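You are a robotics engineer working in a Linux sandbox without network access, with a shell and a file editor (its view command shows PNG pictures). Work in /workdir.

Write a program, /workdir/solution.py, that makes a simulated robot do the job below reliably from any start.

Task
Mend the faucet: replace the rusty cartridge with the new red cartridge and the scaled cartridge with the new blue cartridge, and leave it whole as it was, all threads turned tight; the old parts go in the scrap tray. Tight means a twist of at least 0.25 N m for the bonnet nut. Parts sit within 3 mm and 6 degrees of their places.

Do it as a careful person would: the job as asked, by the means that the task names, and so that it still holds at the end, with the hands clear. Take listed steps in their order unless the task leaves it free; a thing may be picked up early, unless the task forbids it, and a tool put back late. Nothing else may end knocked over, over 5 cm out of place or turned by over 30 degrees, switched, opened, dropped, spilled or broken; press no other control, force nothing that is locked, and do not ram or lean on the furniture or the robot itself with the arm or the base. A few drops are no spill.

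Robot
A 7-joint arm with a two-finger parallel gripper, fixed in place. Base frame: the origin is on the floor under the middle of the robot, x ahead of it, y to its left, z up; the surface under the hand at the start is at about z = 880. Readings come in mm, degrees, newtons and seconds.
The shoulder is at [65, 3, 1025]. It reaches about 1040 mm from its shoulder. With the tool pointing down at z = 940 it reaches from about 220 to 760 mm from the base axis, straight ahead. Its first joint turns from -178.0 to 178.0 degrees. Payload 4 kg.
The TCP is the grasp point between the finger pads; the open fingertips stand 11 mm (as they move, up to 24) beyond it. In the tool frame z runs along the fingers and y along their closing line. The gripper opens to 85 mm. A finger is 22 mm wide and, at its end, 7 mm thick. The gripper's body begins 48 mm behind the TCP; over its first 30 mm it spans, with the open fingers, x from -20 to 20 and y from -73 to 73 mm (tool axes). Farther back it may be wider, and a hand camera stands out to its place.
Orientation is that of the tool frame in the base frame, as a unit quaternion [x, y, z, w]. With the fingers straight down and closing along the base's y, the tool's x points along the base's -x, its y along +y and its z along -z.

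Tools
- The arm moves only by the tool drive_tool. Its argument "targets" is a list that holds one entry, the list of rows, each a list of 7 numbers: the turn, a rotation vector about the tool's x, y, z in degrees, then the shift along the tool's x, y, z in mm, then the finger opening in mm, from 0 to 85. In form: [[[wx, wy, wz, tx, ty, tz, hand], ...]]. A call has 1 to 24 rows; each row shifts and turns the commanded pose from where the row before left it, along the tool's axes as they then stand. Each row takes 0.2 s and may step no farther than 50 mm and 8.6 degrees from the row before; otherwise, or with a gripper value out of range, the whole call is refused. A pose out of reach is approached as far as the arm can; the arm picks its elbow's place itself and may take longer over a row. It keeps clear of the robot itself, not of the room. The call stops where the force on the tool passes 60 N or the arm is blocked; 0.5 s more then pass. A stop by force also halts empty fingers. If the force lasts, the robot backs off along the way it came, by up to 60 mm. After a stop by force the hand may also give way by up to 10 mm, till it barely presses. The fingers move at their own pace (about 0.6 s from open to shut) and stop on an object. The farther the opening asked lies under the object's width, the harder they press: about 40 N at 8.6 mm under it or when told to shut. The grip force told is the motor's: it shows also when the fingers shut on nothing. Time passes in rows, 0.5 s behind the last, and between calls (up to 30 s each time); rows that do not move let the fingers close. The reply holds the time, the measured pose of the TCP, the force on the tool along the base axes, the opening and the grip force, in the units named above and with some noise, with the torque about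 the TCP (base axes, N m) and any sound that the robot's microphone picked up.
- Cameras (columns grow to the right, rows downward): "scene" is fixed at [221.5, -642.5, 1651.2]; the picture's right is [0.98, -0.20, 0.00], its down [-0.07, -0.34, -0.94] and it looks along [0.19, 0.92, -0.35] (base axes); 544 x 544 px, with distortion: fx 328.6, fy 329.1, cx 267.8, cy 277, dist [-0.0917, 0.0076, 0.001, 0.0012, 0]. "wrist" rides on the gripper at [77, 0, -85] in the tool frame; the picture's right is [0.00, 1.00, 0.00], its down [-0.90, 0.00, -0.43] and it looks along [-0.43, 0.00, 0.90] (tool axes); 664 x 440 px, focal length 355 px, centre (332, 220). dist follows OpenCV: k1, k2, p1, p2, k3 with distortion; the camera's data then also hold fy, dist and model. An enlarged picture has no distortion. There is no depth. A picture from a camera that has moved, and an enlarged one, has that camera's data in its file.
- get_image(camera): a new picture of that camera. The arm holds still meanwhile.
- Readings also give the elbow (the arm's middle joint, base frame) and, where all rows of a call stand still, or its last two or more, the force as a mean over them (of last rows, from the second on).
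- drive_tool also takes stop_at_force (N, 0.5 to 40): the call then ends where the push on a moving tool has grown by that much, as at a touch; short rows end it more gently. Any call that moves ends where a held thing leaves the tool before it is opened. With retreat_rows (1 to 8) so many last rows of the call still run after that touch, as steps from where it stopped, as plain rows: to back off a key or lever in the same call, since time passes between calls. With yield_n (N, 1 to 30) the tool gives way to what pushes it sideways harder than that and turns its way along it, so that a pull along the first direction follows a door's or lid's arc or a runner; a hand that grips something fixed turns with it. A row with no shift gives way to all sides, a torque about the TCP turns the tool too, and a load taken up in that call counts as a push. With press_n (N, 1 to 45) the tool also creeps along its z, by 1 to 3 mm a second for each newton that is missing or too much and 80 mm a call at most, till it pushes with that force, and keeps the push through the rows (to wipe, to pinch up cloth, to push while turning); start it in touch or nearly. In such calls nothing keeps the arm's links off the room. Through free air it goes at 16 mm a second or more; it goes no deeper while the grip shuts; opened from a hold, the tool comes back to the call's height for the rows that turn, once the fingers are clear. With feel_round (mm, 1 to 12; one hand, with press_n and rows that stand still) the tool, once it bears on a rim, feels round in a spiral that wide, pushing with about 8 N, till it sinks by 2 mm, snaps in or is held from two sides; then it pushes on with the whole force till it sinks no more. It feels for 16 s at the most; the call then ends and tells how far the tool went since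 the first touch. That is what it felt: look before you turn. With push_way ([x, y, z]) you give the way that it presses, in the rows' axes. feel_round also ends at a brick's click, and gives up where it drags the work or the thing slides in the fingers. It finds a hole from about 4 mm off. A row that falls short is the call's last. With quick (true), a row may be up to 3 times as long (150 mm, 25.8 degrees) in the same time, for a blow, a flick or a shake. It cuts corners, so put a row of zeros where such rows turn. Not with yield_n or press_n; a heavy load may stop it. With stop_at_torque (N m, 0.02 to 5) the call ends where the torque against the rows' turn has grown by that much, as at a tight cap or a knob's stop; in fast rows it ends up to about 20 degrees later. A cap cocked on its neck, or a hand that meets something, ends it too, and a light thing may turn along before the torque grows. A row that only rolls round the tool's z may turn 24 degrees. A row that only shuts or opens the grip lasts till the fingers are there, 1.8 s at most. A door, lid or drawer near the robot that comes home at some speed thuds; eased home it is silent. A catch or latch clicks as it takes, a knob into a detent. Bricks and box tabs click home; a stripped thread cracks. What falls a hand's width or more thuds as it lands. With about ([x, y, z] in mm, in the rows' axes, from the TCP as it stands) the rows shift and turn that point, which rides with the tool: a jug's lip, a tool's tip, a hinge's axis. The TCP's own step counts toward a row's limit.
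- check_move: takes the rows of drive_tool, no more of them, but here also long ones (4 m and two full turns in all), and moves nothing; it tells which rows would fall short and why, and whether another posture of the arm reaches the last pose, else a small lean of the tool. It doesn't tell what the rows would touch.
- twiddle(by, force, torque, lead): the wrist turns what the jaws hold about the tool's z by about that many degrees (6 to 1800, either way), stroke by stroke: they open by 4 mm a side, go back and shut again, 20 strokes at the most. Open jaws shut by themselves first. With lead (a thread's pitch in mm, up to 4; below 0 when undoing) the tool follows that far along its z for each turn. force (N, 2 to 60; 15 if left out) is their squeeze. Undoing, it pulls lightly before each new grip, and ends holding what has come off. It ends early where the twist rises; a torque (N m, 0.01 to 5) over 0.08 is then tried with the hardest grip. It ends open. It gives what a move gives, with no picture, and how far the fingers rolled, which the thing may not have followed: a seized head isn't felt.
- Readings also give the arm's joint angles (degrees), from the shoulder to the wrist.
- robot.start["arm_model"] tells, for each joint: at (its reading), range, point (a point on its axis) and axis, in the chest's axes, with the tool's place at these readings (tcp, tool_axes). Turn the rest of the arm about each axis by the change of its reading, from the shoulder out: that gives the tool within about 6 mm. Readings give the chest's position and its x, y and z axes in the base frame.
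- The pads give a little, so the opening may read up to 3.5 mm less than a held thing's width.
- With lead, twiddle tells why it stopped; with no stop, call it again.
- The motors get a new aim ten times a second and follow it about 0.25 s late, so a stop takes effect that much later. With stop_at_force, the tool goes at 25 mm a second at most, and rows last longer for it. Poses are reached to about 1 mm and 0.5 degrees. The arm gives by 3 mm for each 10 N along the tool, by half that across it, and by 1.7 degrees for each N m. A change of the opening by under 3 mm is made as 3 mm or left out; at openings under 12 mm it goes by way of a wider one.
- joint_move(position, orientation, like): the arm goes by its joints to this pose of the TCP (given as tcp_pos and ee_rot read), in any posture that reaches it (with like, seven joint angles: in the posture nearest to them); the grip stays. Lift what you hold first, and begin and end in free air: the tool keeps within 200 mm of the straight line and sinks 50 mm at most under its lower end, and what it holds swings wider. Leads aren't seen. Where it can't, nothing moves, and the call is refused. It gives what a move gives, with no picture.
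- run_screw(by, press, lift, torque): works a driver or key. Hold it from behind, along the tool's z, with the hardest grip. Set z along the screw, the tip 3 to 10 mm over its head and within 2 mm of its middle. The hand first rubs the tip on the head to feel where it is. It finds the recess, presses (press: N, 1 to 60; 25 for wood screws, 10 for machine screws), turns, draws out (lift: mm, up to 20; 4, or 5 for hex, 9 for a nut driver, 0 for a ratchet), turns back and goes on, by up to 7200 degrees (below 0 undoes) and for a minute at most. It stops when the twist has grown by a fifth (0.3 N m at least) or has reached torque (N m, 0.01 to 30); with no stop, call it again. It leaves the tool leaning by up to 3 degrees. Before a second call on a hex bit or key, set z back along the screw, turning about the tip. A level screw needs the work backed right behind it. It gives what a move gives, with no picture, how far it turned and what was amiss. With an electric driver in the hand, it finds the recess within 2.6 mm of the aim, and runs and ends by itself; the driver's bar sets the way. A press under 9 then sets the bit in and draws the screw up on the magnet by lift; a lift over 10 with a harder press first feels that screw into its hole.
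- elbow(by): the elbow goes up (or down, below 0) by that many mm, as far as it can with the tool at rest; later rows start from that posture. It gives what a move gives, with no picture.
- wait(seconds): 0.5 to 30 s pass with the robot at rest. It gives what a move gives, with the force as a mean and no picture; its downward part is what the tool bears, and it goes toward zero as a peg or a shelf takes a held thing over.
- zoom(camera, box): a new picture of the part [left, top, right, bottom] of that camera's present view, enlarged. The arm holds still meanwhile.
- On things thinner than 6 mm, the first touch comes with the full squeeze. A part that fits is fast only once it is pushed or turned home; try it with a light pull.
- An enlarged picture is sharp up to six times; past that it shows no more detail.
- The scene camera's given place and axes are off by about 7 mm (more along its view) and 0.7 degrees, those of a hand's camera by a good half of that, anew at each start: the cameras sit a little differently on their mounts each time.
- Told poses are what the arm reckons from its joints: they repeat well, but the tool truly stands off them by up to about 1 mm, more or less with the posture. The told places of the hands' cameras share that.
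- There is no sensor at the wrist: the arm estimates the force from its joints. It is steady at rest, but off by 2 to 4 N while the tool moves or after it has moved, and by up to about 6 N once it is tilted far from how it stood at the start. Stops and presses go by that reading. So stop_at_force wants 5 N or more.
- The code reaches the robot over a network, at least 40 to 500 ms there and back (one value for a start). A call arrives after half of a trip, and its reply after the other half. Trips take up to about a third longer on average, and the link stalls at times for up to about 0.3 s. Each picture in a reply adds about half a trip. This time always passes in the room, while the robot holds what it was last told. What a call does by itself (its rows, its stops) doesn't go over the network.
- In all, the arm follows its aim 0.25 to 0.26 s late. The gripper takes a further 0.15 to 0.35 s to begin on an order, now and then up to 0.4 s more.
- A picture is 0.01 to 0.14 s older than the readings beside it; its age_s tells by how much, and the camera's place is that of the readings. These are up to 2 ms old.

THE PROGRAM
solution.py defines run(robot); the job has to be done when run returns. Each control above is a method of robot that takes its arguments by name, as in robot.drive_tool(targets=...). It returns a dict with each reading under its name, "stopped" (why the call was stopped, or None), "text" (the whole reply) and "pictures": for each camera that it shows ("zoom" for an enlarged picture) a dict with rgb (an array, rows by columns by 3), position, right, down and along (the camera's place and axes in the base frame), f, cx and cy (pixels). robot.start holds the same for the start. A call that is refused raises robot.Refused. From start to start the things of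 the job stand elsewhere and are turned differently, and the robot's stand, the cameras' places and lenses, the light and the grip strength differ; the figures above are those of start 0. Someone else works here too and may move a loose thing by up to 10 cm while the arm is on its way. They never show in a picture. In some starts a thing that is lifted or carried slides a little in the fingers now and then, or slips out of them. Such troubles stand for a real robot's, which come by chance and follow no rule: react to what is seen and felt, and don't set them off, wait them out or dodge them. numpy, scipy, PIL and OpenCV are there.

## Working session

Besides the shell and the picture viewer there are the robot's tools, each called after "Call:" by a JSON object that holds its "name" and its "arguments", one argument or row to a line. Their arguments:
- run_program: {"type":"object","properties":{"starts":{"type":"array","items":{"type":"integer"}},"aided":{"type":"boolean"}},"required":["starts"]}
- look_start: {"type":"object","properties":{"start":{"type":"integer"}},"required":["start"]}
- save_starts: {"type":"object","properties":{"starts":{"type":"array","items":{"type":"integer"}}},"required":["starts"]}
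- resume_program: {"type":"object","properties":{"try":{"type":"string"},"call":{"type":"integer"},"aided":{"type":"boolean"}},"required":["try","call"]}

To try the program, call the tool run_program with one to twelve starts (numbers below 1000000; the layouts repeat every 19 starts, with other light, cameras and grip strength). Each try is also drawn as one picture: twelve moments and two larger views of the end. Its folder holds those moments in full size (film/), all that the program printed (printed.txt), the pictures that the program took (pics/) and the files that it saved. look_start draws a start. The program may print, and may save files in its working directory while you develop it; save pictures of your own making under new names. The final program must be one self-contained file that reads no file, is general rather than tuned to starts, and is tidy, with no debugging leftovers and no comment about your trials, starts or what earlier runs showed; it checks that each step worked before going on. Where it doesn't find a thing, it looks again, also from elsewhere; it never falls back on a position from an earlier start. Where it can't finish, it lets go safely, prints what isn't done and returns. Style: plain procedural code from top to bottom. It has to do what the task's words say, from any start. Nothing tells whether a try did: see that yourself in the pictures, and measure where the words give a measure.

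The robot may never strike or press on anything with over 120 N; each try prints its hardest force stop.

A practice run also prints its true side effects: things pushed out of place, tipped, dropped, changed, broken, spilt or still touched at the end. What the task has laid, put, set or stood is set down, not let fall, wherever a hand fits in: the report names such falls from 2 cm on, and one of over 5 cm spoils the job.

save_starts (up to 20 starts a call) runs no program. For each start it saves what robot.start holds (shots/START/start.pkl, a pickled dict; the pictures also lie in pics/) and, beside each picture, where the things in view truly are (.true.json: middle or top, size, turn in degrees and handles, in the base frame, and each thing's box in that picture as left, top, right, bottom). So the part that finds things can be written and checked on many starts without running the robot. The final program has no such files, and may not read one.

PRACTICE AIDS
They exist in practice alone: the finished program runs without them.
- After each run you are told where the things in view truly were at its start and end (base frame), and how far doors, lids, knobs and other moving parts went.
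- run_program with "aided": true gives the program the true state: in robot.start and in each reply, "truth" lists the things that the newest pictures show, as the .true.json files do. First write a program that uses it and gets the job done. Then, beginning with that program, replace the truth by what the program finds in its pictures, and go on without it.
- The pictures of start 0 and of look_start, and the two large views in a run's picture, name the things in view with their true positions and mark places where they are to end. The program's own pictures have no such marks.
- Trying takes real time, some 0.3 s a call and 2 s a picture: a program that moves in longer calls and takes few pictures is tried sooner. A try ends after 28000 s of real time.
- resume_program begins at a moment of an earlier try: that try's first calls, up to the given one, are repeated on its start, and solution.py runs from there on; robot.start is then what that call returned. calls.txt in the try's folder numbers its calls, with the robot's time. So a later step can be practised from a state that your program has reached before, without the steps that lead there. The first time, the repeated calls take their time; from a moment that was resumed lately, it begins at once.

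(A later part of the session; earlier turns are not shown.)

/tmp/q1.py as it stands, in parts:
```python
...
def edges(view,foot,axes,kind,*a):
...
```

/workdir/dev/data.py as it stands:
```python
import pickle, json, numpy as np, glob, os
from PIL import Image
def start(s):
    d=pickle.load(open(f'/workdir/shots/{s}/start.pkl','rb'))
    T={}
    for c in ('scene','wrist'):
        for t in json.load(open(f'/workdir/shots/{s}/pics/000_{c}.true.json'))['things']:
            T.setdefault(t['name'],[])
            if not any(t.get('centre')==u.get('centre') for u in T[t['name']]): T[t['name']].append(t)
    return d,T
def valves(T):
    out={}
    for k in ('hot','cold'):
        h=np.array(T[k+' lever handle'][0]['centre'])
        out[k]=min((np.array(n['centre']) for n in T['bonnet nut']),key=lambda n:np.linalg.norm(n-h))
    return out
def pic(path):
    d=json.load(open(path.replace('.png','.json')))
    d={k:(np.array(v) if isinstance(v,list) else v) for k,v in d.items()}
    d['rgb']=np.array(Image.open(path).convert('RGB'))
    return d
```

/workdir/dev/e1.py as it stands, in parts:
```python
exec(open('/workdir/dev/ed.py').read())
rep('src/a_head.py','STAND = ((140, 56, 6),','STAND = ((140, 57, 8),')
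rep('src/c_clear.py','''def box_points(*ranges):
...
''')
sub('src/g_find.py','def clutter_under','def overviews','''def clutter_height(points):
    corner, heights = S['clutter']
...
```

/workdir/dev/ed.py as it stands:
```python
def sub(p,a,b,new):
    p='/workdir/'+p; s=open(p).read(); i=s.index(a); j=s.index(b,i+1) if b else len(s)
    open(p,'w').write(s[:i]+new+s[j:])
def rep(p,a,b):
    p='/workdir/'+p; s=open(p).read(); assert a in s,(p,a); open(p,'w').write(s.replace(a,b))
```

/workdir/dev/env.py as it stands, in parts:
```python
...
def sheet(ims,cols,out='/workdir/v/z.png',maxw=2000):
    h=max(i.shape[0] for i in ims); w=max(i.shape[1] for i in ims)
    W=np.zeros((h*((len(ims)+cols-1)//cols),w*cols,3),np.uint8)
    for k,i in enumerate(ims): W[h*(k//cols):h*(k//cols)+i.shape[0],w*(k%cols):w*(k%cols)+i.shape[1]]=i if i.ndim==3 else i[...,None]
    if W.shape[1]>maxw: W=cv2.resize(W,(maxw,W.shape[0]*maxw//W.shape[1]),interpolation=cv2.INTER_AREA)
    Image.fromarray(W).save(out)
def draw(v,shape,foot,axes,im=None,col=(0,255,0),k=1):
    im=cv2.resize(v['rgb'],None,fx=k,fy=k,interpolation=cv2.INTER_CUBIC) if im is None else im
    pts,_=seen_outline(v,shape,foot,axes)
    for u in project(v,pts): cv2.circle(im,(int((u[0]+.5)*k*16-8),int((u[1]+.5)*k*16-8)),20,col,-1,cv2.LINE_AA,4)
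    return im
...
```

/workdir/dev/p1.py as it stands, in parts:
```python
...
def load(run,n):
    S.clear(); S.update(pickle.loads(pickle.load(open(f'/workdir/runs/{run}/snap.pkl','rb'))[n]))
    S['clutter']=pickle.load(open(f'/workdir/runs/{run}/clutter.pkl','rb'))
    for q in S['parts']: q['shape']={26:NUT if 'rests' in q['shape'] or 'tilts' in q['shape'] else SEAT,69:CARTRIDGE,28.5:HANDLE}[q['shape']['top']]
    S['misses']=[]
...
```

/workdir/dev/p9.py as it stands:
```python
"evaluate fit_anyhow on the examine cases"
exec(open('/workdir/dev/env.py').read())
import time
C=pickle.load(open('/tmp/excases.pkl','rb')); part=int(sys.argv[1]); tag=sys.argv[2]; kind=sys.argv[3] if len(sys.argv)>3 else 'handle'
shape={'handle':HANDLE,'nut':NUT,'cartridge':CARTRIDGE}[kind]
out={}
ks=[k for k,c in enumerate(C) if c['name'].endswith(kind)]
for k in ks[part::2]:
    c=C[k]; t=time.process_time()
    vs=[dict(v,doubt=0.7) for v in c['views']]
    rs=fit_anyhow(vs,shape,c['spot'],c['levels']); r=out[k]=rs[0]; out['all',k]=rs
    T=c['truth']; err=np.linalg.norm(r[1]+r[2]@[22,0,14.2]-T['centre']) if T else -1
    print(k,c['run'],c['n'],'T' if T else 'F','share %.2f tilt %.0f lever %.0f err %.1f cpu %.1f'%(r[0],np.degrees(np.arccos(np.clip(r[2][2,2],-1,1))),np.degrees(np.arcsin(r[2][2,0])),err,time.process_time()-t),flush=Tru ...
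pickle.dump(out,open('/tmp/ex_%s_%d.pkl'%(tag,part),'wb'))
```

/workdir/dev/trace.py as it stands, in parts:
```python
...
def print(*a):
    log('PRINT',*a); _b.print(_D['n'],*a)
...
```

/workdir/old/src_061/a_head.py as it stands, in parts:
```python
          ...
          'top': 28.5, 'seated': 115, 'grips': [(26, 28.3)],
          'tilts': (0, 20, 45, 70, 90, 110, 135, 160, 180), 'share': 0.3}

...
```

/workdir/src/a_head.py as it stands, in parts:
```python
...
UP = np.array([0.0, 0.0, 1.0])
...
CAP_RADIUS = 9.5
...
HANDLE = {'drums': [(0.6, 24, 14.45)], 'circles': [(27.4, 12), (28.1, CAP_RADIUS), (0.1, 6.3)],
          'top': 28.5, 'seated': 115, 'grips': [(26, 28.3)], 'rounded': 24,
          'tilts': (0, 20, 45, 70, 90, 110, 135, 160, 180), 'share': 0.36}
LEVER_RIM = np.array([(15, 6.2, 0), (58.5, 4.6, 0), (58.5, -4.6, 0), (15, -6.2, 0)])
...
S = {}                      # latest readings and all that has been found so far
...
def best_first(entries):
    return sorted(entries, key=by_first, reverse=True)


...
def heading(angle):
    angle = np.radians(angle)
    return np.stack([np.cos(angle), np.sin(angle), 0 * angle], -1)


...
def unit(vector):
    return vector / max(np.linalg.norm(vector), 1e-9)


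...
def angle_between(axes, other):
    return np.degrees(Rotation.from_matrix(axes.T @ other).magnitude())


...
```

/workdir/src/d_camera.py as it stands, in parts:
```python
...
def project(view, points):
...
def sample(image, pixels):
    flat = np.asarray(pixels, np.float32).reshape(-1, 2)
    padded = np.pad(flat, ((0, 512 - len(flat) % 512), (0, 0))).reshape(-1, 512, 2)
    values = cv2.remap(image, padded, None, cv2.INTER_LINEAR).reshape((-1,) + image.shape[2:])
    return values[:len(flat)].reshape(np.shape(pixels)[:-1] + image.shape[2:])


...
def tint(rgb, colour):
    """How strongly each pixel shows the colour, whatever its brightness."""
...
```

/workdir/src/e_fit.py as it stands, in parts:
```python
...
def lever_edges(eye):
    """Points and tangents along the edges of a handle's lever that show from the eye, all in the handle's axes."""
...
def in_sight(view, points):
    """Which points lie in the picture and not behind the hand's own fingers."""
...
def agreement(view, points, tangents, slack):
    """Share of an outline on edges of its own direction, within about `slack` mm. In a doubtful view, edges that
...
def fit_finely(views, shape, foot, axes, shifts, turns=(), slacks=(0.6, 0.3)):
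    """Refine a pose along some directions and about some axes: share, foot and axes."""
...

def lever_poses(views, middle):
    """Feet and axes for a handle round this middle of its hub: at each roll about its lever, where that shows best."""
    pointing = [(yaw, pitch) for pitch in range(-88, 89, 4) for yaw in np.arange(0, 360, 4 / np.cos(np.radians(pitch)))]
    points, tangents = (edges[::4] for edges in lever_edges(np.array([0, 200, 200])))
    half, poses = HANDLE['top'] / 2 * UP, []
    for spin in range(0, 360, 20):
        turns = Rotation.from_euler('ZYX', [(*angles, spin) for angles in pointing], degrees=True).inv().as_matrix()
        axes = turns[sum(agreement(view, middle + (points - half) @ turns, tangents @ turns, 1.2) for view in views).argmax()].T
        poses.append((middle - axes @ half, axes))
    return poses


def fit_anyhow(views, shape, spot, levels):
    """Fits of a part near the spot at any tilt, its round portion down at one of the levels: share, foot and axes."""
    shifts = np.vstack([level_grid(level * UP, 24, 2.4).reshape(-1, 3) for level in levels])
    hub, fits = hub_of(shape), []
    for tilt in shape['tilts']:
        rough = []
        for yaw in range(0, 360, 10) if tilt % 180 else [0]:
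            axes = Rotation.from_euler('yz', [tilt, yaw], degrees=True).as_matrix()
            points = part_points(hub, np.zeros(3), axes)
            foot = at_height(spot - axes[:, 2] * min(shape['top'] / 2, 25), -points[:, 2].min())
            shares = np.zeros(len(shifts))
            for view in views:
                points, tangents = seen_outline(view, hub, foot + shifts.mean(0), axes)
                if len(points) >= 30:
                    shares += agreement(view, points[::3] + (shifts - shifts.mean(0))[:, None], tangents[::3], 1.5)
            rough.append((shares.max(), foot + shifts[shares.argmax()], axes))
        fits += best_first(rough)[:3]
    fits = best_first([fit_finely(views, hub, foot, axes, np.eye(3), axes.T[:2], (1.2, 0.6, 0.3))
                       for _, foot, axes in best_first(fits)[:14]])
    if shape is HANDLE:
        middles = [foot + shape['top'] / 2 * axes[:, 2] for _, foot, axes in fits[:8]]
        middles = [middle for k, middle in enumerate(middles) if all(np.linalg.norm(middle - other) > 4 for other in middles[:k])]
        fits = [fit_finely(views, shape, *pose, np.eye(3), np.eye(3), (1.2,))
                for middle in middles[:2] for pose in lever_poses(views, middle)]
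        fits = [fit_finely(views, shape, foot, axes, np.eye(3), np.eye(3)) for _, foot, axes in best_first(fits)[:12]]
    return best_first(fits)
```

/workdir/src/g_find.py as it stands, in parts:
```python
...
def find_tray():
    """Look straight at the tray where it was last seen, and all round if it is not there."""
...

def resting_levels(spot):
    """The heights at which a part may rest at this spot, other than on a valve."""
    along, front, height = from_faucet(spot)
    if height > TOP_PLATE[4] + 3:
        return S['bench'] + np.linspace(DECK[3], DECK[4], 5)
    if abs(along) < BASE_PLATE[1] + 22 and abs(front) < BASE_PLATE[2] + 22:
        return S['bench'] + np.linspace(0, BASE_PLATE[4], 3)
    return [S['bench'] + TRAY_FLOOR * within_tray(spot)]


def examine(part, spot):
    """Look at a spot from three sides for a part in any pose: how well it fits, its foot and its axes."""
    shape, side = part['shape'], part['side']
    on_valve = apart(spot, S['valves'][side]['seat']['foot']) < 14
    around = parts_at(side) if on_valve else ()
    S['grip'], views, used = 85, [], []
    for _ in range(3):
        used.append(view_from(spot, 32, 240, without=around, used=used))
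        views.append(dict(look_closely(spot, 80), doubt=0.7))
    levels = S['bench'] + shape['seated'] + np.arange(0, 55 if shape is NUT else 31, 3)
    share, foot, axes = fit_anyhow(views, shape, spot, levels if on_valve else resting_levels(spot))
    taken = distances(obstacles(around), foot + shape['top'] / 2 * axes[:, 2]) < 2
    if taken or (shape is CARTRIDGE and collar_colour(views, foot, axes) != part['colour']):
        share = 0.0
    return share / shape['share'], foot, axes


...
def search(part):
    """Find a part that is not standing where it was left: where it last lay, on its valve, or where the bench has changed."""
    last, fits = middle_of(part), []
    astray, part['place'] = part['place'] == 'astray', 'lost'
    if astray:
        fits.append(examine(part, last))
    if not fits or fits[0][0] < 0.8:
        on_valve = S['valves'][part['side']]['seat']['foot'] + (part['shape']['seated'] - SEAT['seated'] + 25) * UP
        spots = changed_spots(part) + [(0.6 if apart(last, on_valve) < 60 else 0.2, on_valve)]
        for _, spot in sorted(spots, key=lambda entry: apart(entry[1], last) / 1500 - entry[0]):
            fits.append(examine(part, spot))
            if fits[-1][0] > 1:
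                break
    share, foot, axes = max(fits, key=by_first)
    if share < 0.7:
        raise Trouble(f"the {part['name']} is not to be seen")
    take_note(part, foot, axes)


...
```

View /workdir/v/z.png

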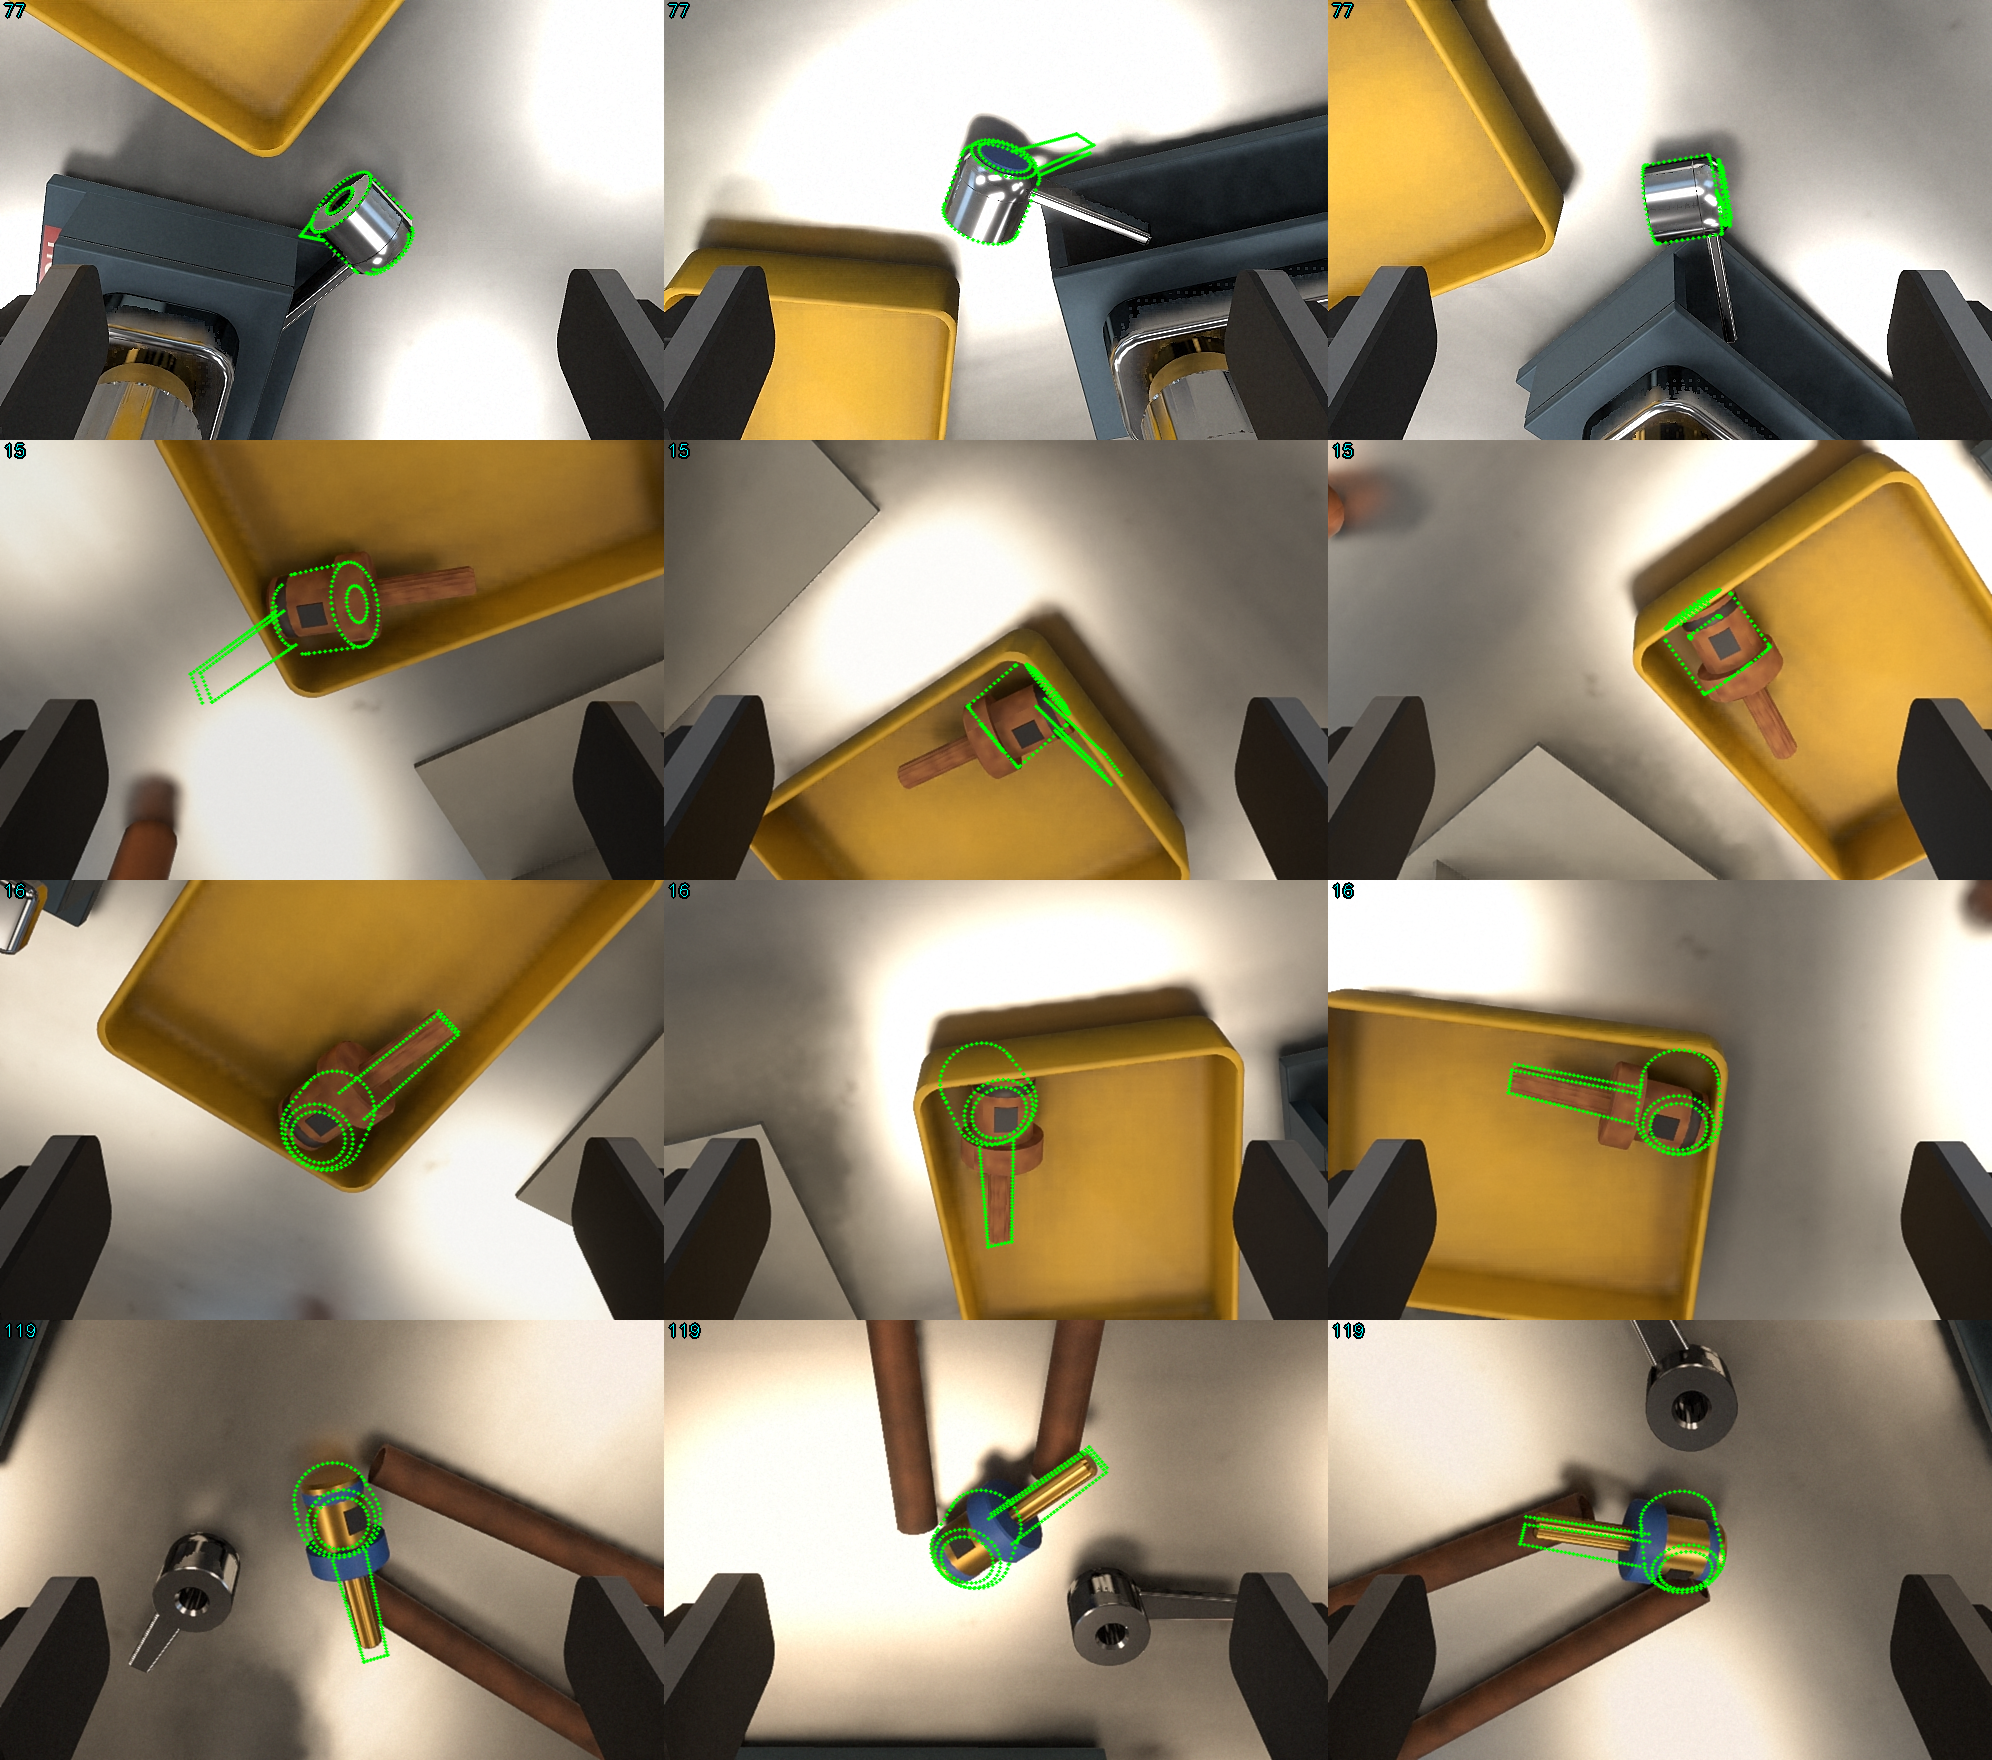

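```bash
cd /workdir; cat > /tmp/e.py <<'EOF'
exec(open('/workdir/dev/ed.py').read())
sub('src/e_fit.py',"def lever_poses","def fit_anyhow",'''def lever_poses(views, middle):
    """Feet and axes for a handle round this middle of its hub: at each roll about its lever, where that shows best."""
    dips = [dip for dip in range(-88, 89, 4) if 45 * np.sin(np.radians(dip)) < max(middle[2] - S['bench'], 0)]
    pointing = [(yaw, dip) for dip in dips for yaw in np.arange(0, 360, 4 / np.cos(np.radians(dip)))]
    points, tangents = (edges[::4] for edges in lever_edges(np.array([0, 200, 200])))
    half, poses = HANDLE['top'] / 2 * UP, []
    for spin in range(0, 360, 20):
        turns = Rotation.from_euler('ZYX', [(*angles, spin) for angles in pointing], degrees=True).inv().as_matrix()
        shares = sum(agreement(view, middle + (points - half) @ turns, tangents @ turns, 1.2) for view in views)
        poses.append((middle - half @ turns[shares.argmax()], turns[shares.argmax()].T))
    return poses


''')
rep('src/e_fit.py',"""        middles = [middle for k, middle in enumerate(middles) if all(np.linalg.norm(middle - other) > 4 for other in middles[:k])]
        fits = [fit_finely(views, shape, *pose, np.eye(3), np.eye(3), (1.2,))
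                for middle in middles[:2] for pose in lever_poses(views, middle)]
""","""        middles = middles[:1] + [middle for middle in middles if np.linalg.norm(middle - middles[0]) > 4][:1]
        fits = [fit_finely(views, shape, *pose, np.eye(3), np.eye(3), (1.2,))
                for middle in middles for pose in lever_poses(views, middle)]
""")
rep('src/g_find.py',"def resting_levels",'''def cap_is_missing(views, foot, axes, colour):
    """Whether a handle at this pose would show its coloured cap, and does not."""
    cap = foot + (0.6 * CAP_RADIUS * heading(np.arange(0, 360, 30.0)) + HANDLE['top'] * UP) @ axes.T
    facing = [view for view in views if unit(view['p'] - cap[0]) @ axes[:, 2] > 0.25 and in_sight(view, cap).all()]
    return 0 < max((1 + np.median(tint(sample(view['rgb'], project(view, cap)), colour)) for view in facing), default=0) < 1.15


def resting_levels''')
rep('src/a_head.py',"'share': 0.36}","'share': 0.3}")
EOF
python3 /tmp/e.py; cat > /tmp/q2.py <<'EOF'
exec(open('/workdir/dev/env.py').read())
C=pickle.load(open('/tmp/excases.pkl','rb'))
O={**pickle.load(open('/tmp/ex_a_0.pkl','rb')),**pickle.load(open('/tmp/ex_a_1.pkl','rb'))}
for k in sorted(k for k in O if isinstance(k,int)):
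    c=C[k]; s,foot,axes=O[k]; colour='red' if 'hot' in c['name'] else 'blue'
    cap = foot + (0.6 * CAP_RADIUS * heading(np.arange(0, 360, 30.0)) + HANDLE['top'] * UP) @ axes.T
    print(k,'T' if c['truth'] else 'F',colour,'%.2f'%s,' '.join('%.2f:%.2f'%(unit(v['p']-cap[0])@axes[:,2],np.median(tint(sample(v['rgb'],project(v,cap)),colour))) for v in c['views'] if unit(v['p']-cap[0])@axes[:,2]>0.1 and in_sight(v,cap).all()))
EOF
python3 /tmp/q2.py
```

```text
5 T red 0.57 0.83:0.95 0.82:0.86 0.83:0.91
12 F blue 0.11 0.75:0.00
13 F blue 0.10 0.50:-0.10
14 F blue 0.13 0.19:-0.11 0.22:-0.17 0.84:-0.21
15 F blue 0.24 
16 F blue 0.21 0.88:-0.72 0.83:-0.75 0.82:-0.27
17 F blue 0.12 0.13:-1.31 0.73:-1.19
18 F blue 0.16 0.59:-1.29 0.56:-1.20 0.59:-1.25
22 T blue 0.52 
23 T blue 0.51 
24 T blue 0.50 
25 T blue 0.48 
26 T blue 0.37 0.44:0.39
27 T blue 0.38 0.30:0.53 0.11:0.39
28 T blue 0.35 0.21:0.41 0.21:0.43
29 T blue 0.38 0.31:0.52 0.10:0.41
30 T blue 0.35 0.21:0.42
31 T blue 0.38 0.39:0.60
32 T blue 0.38 0.18:0.38 0.24:0.37
33 T blue 0.40 0.47:0.53
34 T blue 0.38 0.45:0.47
35 T blue 0.39 0.48:0.63
36 T red 0.34 0.17:0.33 0.44:0.69
37 T red 0.36 0.49:0.71
38 T red 0.35 0.47:0.71
39 T red 0.35 0.16:0.25 0.47:0.73
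40 T red 0.53 0.85:1.00 0.83:0.56 0.84:0.84
41 T blue 0.45 
42 T blue 0.43 
43 T blue 0.45 
44 T blue 0.32 0.43:0.56
49 T blue 0.35 0.20:0.36 0.27:0.37
50 T blue 0.35 0.32:0.47
51 T blue 0.49 
52 T blue 0.50 
53 F blue 0.11 0.11:-0.13 0.76:-0.03
54 F blue 0.10 0.69:-0.07 0.76:-0.06 0.92:-0.06
55 F blue 0.09 0.63:-0.06 0.48:-0.07
56 F blue 0.07 0.49:-0.19
75 T blue 0.33 0.42:0.70
76 T blue 0.39 0.39:0.65
77 T blue 0.37 0.45:0.51
78 T blue 0.37 0.44:0.57
79 T blue 0.48 
80 T blue 0.37 0.41:0.62
81 T blue 0.35 0.43:0.69
82 T blue 0.42 0.48:0.69
83 T blue 0.53 0.81:0.80 0.86:0.42 0.81:0.74
84 T blue 0.39 0.47:0.44
85 T blue 0.39 0.47:0.44
86 T blue 0.40 0.46:0.63
102 F red 0.13 
103 T red 0.28 
104 T red 0.30 0.23:0.49
119 F red 0.18 0.92:-0.43 0.83:-0.17 0.70:-0.22
120 T red 0.48 
121 T red 0.43 
122 T red 0.36 0.46:0.61
123 T red 0.54 0.83:0.86 0.85:0.91 0.82:0.86
124 T red 0.25 
125 F red 0.16 0.86:-0.24 0.90:-0.42 0.70:-0.24
126 F red 0.14 0.45:-0.62
127 F red 0.17 0.66:-0.60 0.99:-0.47 1.00:-0.49
128 F red 0.17 0.15:-0.70
129 F red 0.13 0.47:-0.03
130 F red 0.15 0.15:-0.07
131 F red 0.12 
132 T red 0.32 0.43:0.59 0.52:0.71
```

```bash
cd /workdir; cat > /tmp/e.py <<'EOF'
exec(open('/workdir/dev/ed.py').read())
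sub('src/g_find.py',"def cap_is_missing","def resting_levels",'''def lacks_cap(views, foot, axes, colour):
    """Whether a handle at this pose would show its coloured cap, and does not."""
    cap = foot + (0.6 * CAP_RADIUS * heading(np.arange(0, 360, 30.0)) + HANDLE['top'] * UP) @ axes.T
    tints = [np.median(tint(sample(view['rgb'], project(view, cap)), colour)) for view in views
             if unit(view['p'] - cap[0]) @ axes[:, 2] > 0.2 and in_sight(view, cap).all()]
    return max(tints, default=1) < 0.18


''')
sub('src/g_find.py',"    share, foot, axes = fit_anyhow(","    taken =","""    fits = fit_anyhow(views, shape, spot, levels if on_valve else resting_levels(spot))
    if shape is HANDLE:
        fits = [(share * (0.7 if lacks_cap(views, *pose, S['valves'][side]['colour']) else 1), *pose) for share, *pose in fits]
    share, foot, axes = max(fits, key=by_first)
""")
rep('src/g_find.py',"""    if not fits or fits[0][0] < 0.8:
""","""    if not fits or fits[0][0] < 0.8:
        find_tray()
""")
rep('src/e_fit.py',"""    return best_first(fits)
""","""    return fits
""")
rep('dev/p9.py',"r=out[k]=rs[0]","rs=best_first([(s*(0.7 if shape is HANDLE and lacks_cap(vs,f,a,'red' if 'hot' in c['name'] else 'blue') else 1),f,a) for s,f,a in rs]); r=out[k]=rs[0]")
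EOF
python3 /tmp/e.py; export OMP_NUM_THREADS=1 OPENBLAS_NUM_THREADS=1
(timeout 570 python3 dev/p9.py 0 b > /tmp/b0.txt 2>&1 &  timeout 570 python3 dev/p9.py 1 b > /tmp/b1.txt 2>&1; wait); cat /tmp/b0.txt /tmp/b1.txt | sort -n | awk '{printf "%s%s:%s/%s/%s/%s  ",$1,$4,$6,$8,$10,$12} END{print ""}'; cat dev/ih.py dev/held.sh dev/trace.py; ls runs | tail -30
```

```text
5T:0.57/0/-0/0.6  12F:0.08/71/-28/-1.0  13F:0.09/160/-16/-1.0  14F:0.11/97/81/-1.0  15F:0.24/116/60/-1.0  16F:0.17/164/13/-1.0  17F:0.11/90/-30/-1.0  18F:0.16/118/24/-1.0  22T:0.52/179/-1/1.0  23T:0.51/179/-0/0.7  24T:0.50/179/-1/1.5  25T:0.48/179/-1/1.4  26T:0.37/90/-10/0.8  27T:0.38/90/-10/0.7  28T:0.35/89/-11/0.6  29T:0.38/89/-11/0.8  30T:0.35/89/-10/1.2  31T:0.38/91/-10/1.2  32T:0.38/89/-10/0.8  33T:0.40/90/-10/1.5  34T:0.38/90/-10/1.3  35T:0.39/90/-10/0.9  36T:0.34/89/44/1.2  37T:0.36/89/-10/0.9  38T:0.35/89/-9/0.8  39T:0.35/89/-10/0.8  40T:0.53/1/-1/0.4  41T:0.45/179/-1/1.1  42T:0.43/179/-1/0.9  43T:0.45/179/-1/1.2  44T:0.32/89/-9/0.9  49T:0.35/89/-11/0.8  50T:0.35/90/-9/1.1  51T:0.49/179/-1/1.3  52T:0.50/179/-1/1.3  53F:0.10/119/-10/-1.0  54F:0.07/56/48/-1.0  55F:0.11/121/56/-1.0  56F:0.05/75/-13/-1.0  75T:0.35/91/-10/1.1  76T:0.39/91/-10/0.6  77T:0.36/90/10/0.8  78T:0.37/89/-10/1.1  79T:0.48/179/-1/0.9  80T:0.37/90/-9/0.6  81T:0.35/89/-10/1.4  82T:0.42/90/-10/0.9  83T:0.53/1/-1/0.3  84T:0.39/90/-13/1.3  85T:0.39/90/-10/1.2  86T:0.40/91/-11/1.1  102F:0.13/96/-63/-1.0  103T:0.29/87/72/0.8  104T:0.30/87/72/0.7  119F:0.15/133/24/-1.0  120T:0.48/180/-0/1.4  121T:0.43/180/-0/1.2  122T:0.36/90/-10/0.6  123T:0.54/0/0/0.8  124T:0.20/124/56/18.8  125F:0.17/160/9/-1.0  126F:0.13/133/-11/-1.0  127F:0.15/110/-14/-1.0  128F:0.15/99/7/-1.0  129F:0.12/139/-41/-1.0  130F:0.15/108/-56/-1.0  131F:0.12/116/9/-1.0  132T:0.32/88/3/0.4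  
import re,glob,numpy as np,sys
rows=[]
for f in sorted(glob.glob('runs/03[4-9]_*/log.txt')+glob.glob('runs/0[4-9]*/log.txt')):
    L=open(f).read().split('\n')
    for i,l in enumerate(L):
        if 'has_slid' in l and 'inhand' in L[i-1] and 'inhand' in L[i-2]:
            g=lambda s:[float(x) for x in re.findall(r'-?\d+\.?\d*',s.split('inhand')[1])]
            n,fa=g(L[i-2]),g(L[i-1]); b=fa if fa[0]>n[0]+0.08 else n
            m=re.search(r'has_slid (.*) -> (\w+) hold \[([^\]]*)\] pitch (\S+) \| p \[([^\]]*)\] ax\S+/(\S+) T\[[^\]]*\] yaw\S+ tilt(\d+) z\[([\d.]+)',l)
            if not m: continue
            d=np.array(b[1:4]); kind=m.group(1).split()[-1]; hold=np.array(m.group(3).split(),float); p=np.array(m.group(5).split(),float)
            h0=hold-d if m.group(2)=='True' else hold
            top={'handle':28.5,'nut':26,'cartridge':69}[kind]
            s=np.array([-77,0,85+h0[2]-top*0.8]); s/=np.linalg.norm(s); al=d@s; pe=d@np.array([s[2],0,-s[0]])
            rows.append((f[5:16],l.split()[0],kind,m.group(2),b[0],al,pe,b[4],float(m.group(6)),p[2]-float(m.group(8))-h0[2],int(m.group(7)),d))
for kind in ('handle','nut','cartridge'):
    A=np.array([r[4:11] for r in rows if r[2]==kind and r[3]=='False' and r[8]<5])
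    print(kind,len(A),'share along perp ang lean truedz tilt'); print(np.percentile(A,[0,2,50,98,100],axis=0).round(1))
for r in rows:
    if r[3]=='True' or (r[8]<5 and (r[9]>2.5 or r[10]>3)): print(*r[:4],'sh %.2f al %.1f pe %.1f ang %.1f lean %.0f | true dz %.1f tilt %d'%r[4:11],r[11])
#!/bin/bash
# lines before a 'held up'
grep -B2 -E "!! travel Trouble\('the hand was held" /workdir/runs/$1/log.txt | grep -v "^--" | sed -E 's/ +/ /g; s/drive_tool//; s/clock.*//' | cut -c1-${2:-200}


# ======== development tracing
import builtins as _b, pickle as _pk, time as _tm, re as _re, traceback as _tb
np.set_printoptions(precision=2,suppress=True,linewidth=220)
_D={'n':0,'truth':None,'clock':0,'depth':0,'meta':{},'snap':{}}
def log(*a):
    with open('log.txt','a') as f: _b.print('%4d %5.0f '%(_D['n'],_D['clock'])+'  '*_D['depth'],*a,file=f)
def print(*a):
    log('PRINT',*a); _b.print(_D['n'],*a)
class _Proxy:
    def __init__(s,r): s._r=r; s.start=r.start; s.Refused=r.Refused
    def __getattr__(s,name):
        def call(**k):
            if 'lens' in S: _D['snap'][_D['n']]=_pk.dumps({k:(dict(v,rgb=None,edges=None) if k=='lens' else v) for k,v in S.items() if k not in('robot','survey','clutter')})
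            _D['n']+=1
            r=getattr(s._r,name)(**k)
            if r.get('truth') is not None and r.get('pictures'): _D['truth']=r['truth']
            if 'clock' in r: _D['clock']=r['clock']
            _D['last']=r
            heard=_re.findall(r'heard.*',r['text'])
            if name in('zoom','get_image'):
                h=S.get('held')
                _D['meta'][_D['n']]=dict(eye=S['eye'],eye_axes=S['eye_axes'],eye_offset=S['eye_offset'],p=S['p'],R=S['R'],width=S['width'],mount=S['mount'],bench=S['bench'],truth=r.get('truth'),held=h and dict(h),parts=[dict(q) for q in S.get('parts',[])])
            elif r['stopped'] or heard or 'short' in r['text'] or k.get('press_n'):
                log('>',name,{a:b for a,b in k.items() if a not in('targets','push_way')},'stop:',(r['stopped'] or '')[:70],heard,np.array(r['tcp_pos']),'F',np.array(r['force']),'Tz',r['wrist_torque'][2],'w',r['grip_width'], r['text'][:150].replace('\n',' | ') if 'short' in r['text'] or k.get('feel_round') else '')
            return r
        return call
def _truth(part):
    T=_D['truth'] or []
    n=part['name']; key='bonnet nut' if 'nut' in n else n.replace('handle','lever handle')
    c=[t for t in T if t['name']==key and 'centre' in t]
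    if not c: return None
    ref=S['p'] if part['place']=='hand' or part['foot'] is None else part['foot']
    return min(c,key=lambda t:np.linalg.norm(np.array(t['centre'])-ref))
def _ts(t): return '-' if t is None else 'T%s yaw%s tilt%s z%s'%(t['centre'],t['yaw'],t['tilt'],t['foot_top_z'])
def _fmt(x):
    if isinstance(x,dict): return x.get('name','{}')
    if isinstance(x,(list,tuple)): return '[%d]'%len(x) if len(x)>4 else '('+' '.join(_fmt(y) for y in x)+')'
    if isinstance(x,np.ndarray): return str(x) if x.ndim==1 else ('ax%.1f/%.1f'%(bearing(x[:,0]),np.degrees(np.arccos(min(1,abs(x[2,2]))))) if x.shape==(3,3) else 'arr')
    if isinstance(x,float): return '%.2f'%x
    return str(x)
def _trace(name,enter=False,extra=None):
    if name not in globals(): return
    f=globals()[name]
    def g(*a,**k):
        if enter: log(name,*map(_fmt,a)); _D['depth']+=1
        t=_tm.process_time()
        try: r=f(*a,**k)
        except Exception as e:
            if enter: _D['depth']-=1
            log('!!',name,repr(e)); raise
        if enter: _D['depth']-=1
        if not enter or r is not None or extra: log(name,*([] if enter else map(_fmt,a)),'->',_fmt(r),extra(a,r) if extra else '',('cpu%.1f'%(_tm.process_time()-t) if _tm.process_time()-t>1.5 and not enter else ''))
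        return r
    globals()[name]=g
for _n in ('bring','pick_up','put_down','turn_nut','check_valve','find_cartridge','bench_goals','measure_faucet','survey','find_tray','refind_faucet','draw_off','press_cap','search'): _trace(_n,True)
for _n in ('follow_valve','fit_nearby','fit_tray','free_sweep','roll'): _trace(_n)
_trace('fit_mount',extra=lambda a,r:'eye %s off %s mount %s bench %.2f %s %s'%(S['eye'],S['eye_offset'],S['mount'],S['bench'],cap_of('hot'),cap_of('cold')))
_trace('changed_spots',extra=lambda a,r:' '.join('%.2f%s'%(h,p.round()) for h,p in r))
_trace('collar_colour')
_trace('twist_of',extra=lambda a,r:'line %.1f %s'%(faucet_line(),_ts(_truth(a[0]))))
_trace('fit_anyhow',extra=lambda a,r:'mid %s z %s x %s'%(r[1]+a[1]['top']/2*r[2][:,2],r[2][:,2],r[2][:,0]))
_trace('examine',extra=lambda a,r:_ts(_truth(a[0])))
_trace('take_note',extra=lambda a,r:a[0]['place']+' mid %s z %s '%(middle_of(a[0]),a[0]['axes'][:,2])+'loc %s '%from_faucet(middle_of(a[0]))+_ts(_truth(a[0])))
_trace('way_out')
_trace('best_grasp',extra=lambda a,r:r and 'p %s z %s yaw %.0f w %.1f/%.0f lay %s pinch %s'%(r['p'],r['R'][:,2],yaw_and_lean(r['R'])[0],r['width'],r['open'],r['lay'],r['pinch']))
_trace('sight',extra=lambda a,r:_ts(_truth(a[0])))
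_trace('find_ports',extra=lambda a,r:'spin %.1f %s'%(bearing(a[0]['axes'][:,0]),_ts(_truth(a[0]))))
_trace('has_slid',extra=lambda a,r:'hold %s pitch %.1f | p %s %s %s'%(a[0]['grasp']['hold'][0],np.degrees(np.arcsin(a[0]['grasp']['hold'][1][0,2])),S['p'],_fmt(S['R']),_ts(_truth(a[0]))))
_trace('feel_to',extra=lambda a,r:'at %s F %s'%(S['p'],S['force']))
_trace('travel',extra=lambda a,r:'err %.1f j %s drift %.0f'%(np.linalg.norm(S['p']-a[0]),S['joints'].round(),wrap(S['joints'][6]-last_joint(S['p'],S['R']))))
_thm=tray_has_moved
def tray_has_moved(view):
    x, y, _ = level_grid(np.zeros(3), 120, 5).reshape(-1, 3).T
    beyond = np.maximum(np.abs(x) - TRAY_HALF[0], np.abs(y) - TRAY_HALF[1])
    pixels = project(view, in_tray(x[:, None], y[:, None], TRAY_HEIGHT / 2))
    rgb = sample(view['rgb'], pixels)
    yellow, telling = tint(rgb, 'yellow') > 0.4, in_picture(view, pixels) & (rgb.max(-1) > 100)
    log('traycheck yellow',np.sum(yellow&telling),'out',np.sum(yellow&telling&(beyond>16)),'gaps',np.sum(~yellow&telling&(beyond<-12)))
    return _thm(view)
_ff=fit_finely
def fit_finely(view,shape,foot,axes,shifts,turns=(),slacks=(0.6,0.3)):
    r=_ff(view,shape,foot,axes,shifts,turns,slacks)
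    if len(view)>1: log('  multi %.2f'%r[0],r[1],r[2][:,2],r[2][:,0]) if r[0]>0.3 else 0
    if S.get('held') and shape is S['held']['shape'] and len(turns): log('  inhand %.2f'%r[0],(r[1]-S['p'])@S['R']-S['held']['grasp']['hold'][0],'%.1f'%angle_between(r[2],S['R']@S['held']['grasp']['hold'][1]))
    return r
_run=run
def run(robot):
    try: _run(_Proxy(robot))
    except Exception: log(_tb.format_exc()); _b.print('CRASH',_tb.format_exc()[-300:])
    finally:
        log('END cpu %.0f'%_tm.process_time())
        _pk.dump(_D['meta'],open('meta.pkl','wb')); _pk.dump(_D['snap'],open('snap.pkl','wb')); _pk.dump([{k:x for k,x in v.items() if k!='edges'} for v in S.get('survey',[])],open('survey.pkl','wb')); _pk.dump(S.get('clutter'),open('clutter.pkl','wb'))
def restore(robot,run,n):
    S.update(_pk.loads(_pk.load(open(f'/workdir/runs/{run}/snap.pkl','rb'))[n])); S['robot']=robot; _D['n']=n
    S['survey']=_pk.load(open(f'/workdir/runs/{run}/survey.pkl','rb'))
    S['clutter']=_pk.load(open(f'/workdir/runs/{run}/clutter.pkl','rb'))
    S.setdefault('elbow',SHOULDER+400*UP)
    S['lens']['rgb']=np.zeros((440,664,3),np.uint8); S['lens'].pop('edges',0)
    for q in S['parts']: q['shape']={26:NUT if 'rests' in q['shape'] or 'tilts' in q['shape'] or 'grip' in q['shape'] else SEAT,69:CARTRIDGE,28.5:HANDLE}[q['shape']['top']]

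054_start1322
055_start1308
056_start1308
057_start1200
057_start1206
057_start1307
057_start1308
057_start1310
057_start1312
058_start1400
058_start1401
058_start1402
058_start1403
058_start1404
058_start1405
058_start1406
058_start1407
058_start1408
058_start1409
058_start1410
058_start1411
059_start1410
060_start1400
060_start1402
060_start1403
060_start1409
061_start1
061_start10
061_start4
061_start7
```

```bash
cd /workdir; cat > /tmp/q3.py <<'EOF'
exec(open('/workdir/dev/env.py').read())
C=pickle.load(open('/tmp/excases.pkl','rb'))
O={**pickle.load(open('/tmp/ex_a_0.pkl','rb')),**pickle.load(open('/tmp/ex_a_1.pkl','rb'))}
k=124; c=C[k]; vs=[dict(v,doubt=0.7) for v in c['views']]
s,f,a=O[k]; print('true mid',f+14.25*a[:,2],a[:,2],a[:,0],c['levels'],c['spot'])
_lp=lever_poses
def lever_poses(views,middle):
    r=_lp(views,middle); print('middle',middle); print(' '.join('%.0f'%angle_between(x[1],a) for x in r)); return r
for lv in (c['levels'],[880.]):
  rs=fit_anyhow(vs,HANDLE,c['spot'],lv)
  print(' '.join('%.2f/%.0f/%s'%(x[0],angle_between(x[2],a),lacks_cap(vs,x[1],x[2],'red')) for x in rs))
sheet([draw(v,HANDLE,f,a,k=2)[200:700,400:1100] for v in vs],3)
EOF
python3 /tmp/q3.py
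```

```text
true mid [586.34 197.19 894.55] [-0.75 -0.66 -0.01] [-0.66  0.74  0.13] [np.float64(883.9000000000001)] [594.5  220.18 897.9 ]
middle [584.58 198.82 897.6 ]
92 112 132 152 172 168 157 149 141 104 147 51 32 13 16 52 52 71
middle [582.1  201.18 894.24]
91 112 132 153 172 172 151 130 145 102 85 51 34 20 12 54 52 72
0.22/119/True 0.22/117/True 0.19/127/True 0.22/111/True 0.20/97/True 0.20/99/False 0.20/99/False 0.21/107/True 0.22/94/True 0.20/99/False 0.20/94/True 0.19/112/True
middle [584.51 198.71 897.56]
92 112 132 152 172 168 157 149 141 104 147 51 32 13 16 52 52 71
middle [584.3  198.22 892.13]
91 112 132 153 173 171 151 162 152 162 165 134 166 20 11 51 51 73
0.22/112/True 0.22/119/True 0.18/125/True 0.19/111/True 0.20/99/False 0.22/105/True 0.20/93/True 0.22/95/True 0.20/97/True 0.19/86/True 0.19/90/True 0.15/55/False
```

View /workdir/v/z.png

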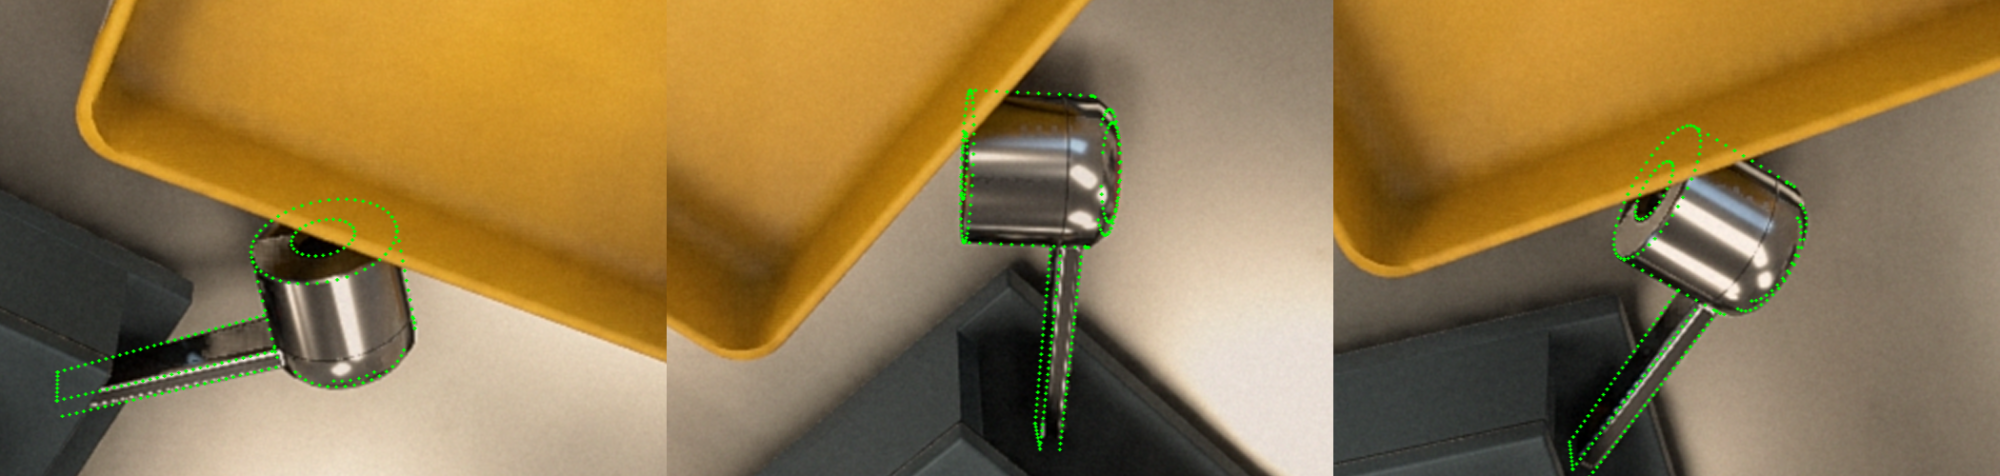

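```bash
cd /workdir; cat > /tmp/e.py <<'EOF'
exec(open('/workdir/dev/ed.py').read())
sub('src/e_fit.py',"        fits = [fit_finely(views, shape, *pose, np.eye(3), np.eye(3), (1.2,))","    return fits","""        fits = [fit_finely(views, shape, *pose, np.eye(3), np.eye(3), (1.2, 0.8, 0.5, 0.3))
                for middle in middles for pose in lever_poses(views, middle)]
""")
rep('/../tmp/q3.py',"for x in rs))","for x in best_first(rs)[:16]))")
EOF
python3 /tmp/e.py; export OMP_NUM_THREADS=1 OPENBLAS_NUM_THREADS=1; time python3 /tmp/q3.py
```

```text
true mid [586.34 197.19 894.55] [-0.75 -0.66 -0.01] [-0.66  0.74  0.13] [np.float64(883.9000000000001)] [594.5  220.18 897.9 ]
middle [584.58 198.82 897.6 ]
92 112 132 152 172 168 157 149 141 104 147 51 32 13 16 52 52 71
middle [582.1  201.18 894.24]
91 112 132 153 172 172 151 130 145 102 85 51 34 20 12 54 52 72
0.25/0/False 0.25/0/False 0.24/6/False 0.23/108/True 0.23/110/True 0.23/111/True 0.22/111/True 0.22/107/True 0.22/94/True 0.20/95/True 0.20/99/False 0.20/98/False 0.20/99/False 0.19/112/True 0.19/96/True 0.19/133/True
middle [584.51 198.71 897.56]
92 112 132 152 172 168 157 149 141 104 147 51 32 13 16 52 52 71
middle [584.3  198.22 892.13]
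91 112 132 153 173 171 151 162 152 162 165 134 166 20 11 51 51 73
0.25/0/False 0.25/0/False 0.25/1/False 0.24/6/False 0.22/104/True 0.22/111/True 0.22/111/True 0.22/95/True 0.21/127/True 0.21/101/True 0.20/96/True 0.20/100/False 0.19/112/True 0.19/82/True 0.19/90/True 0.17/48/False
real	0m28.875s
user	0m28.607s
sys	0m0.236s
```

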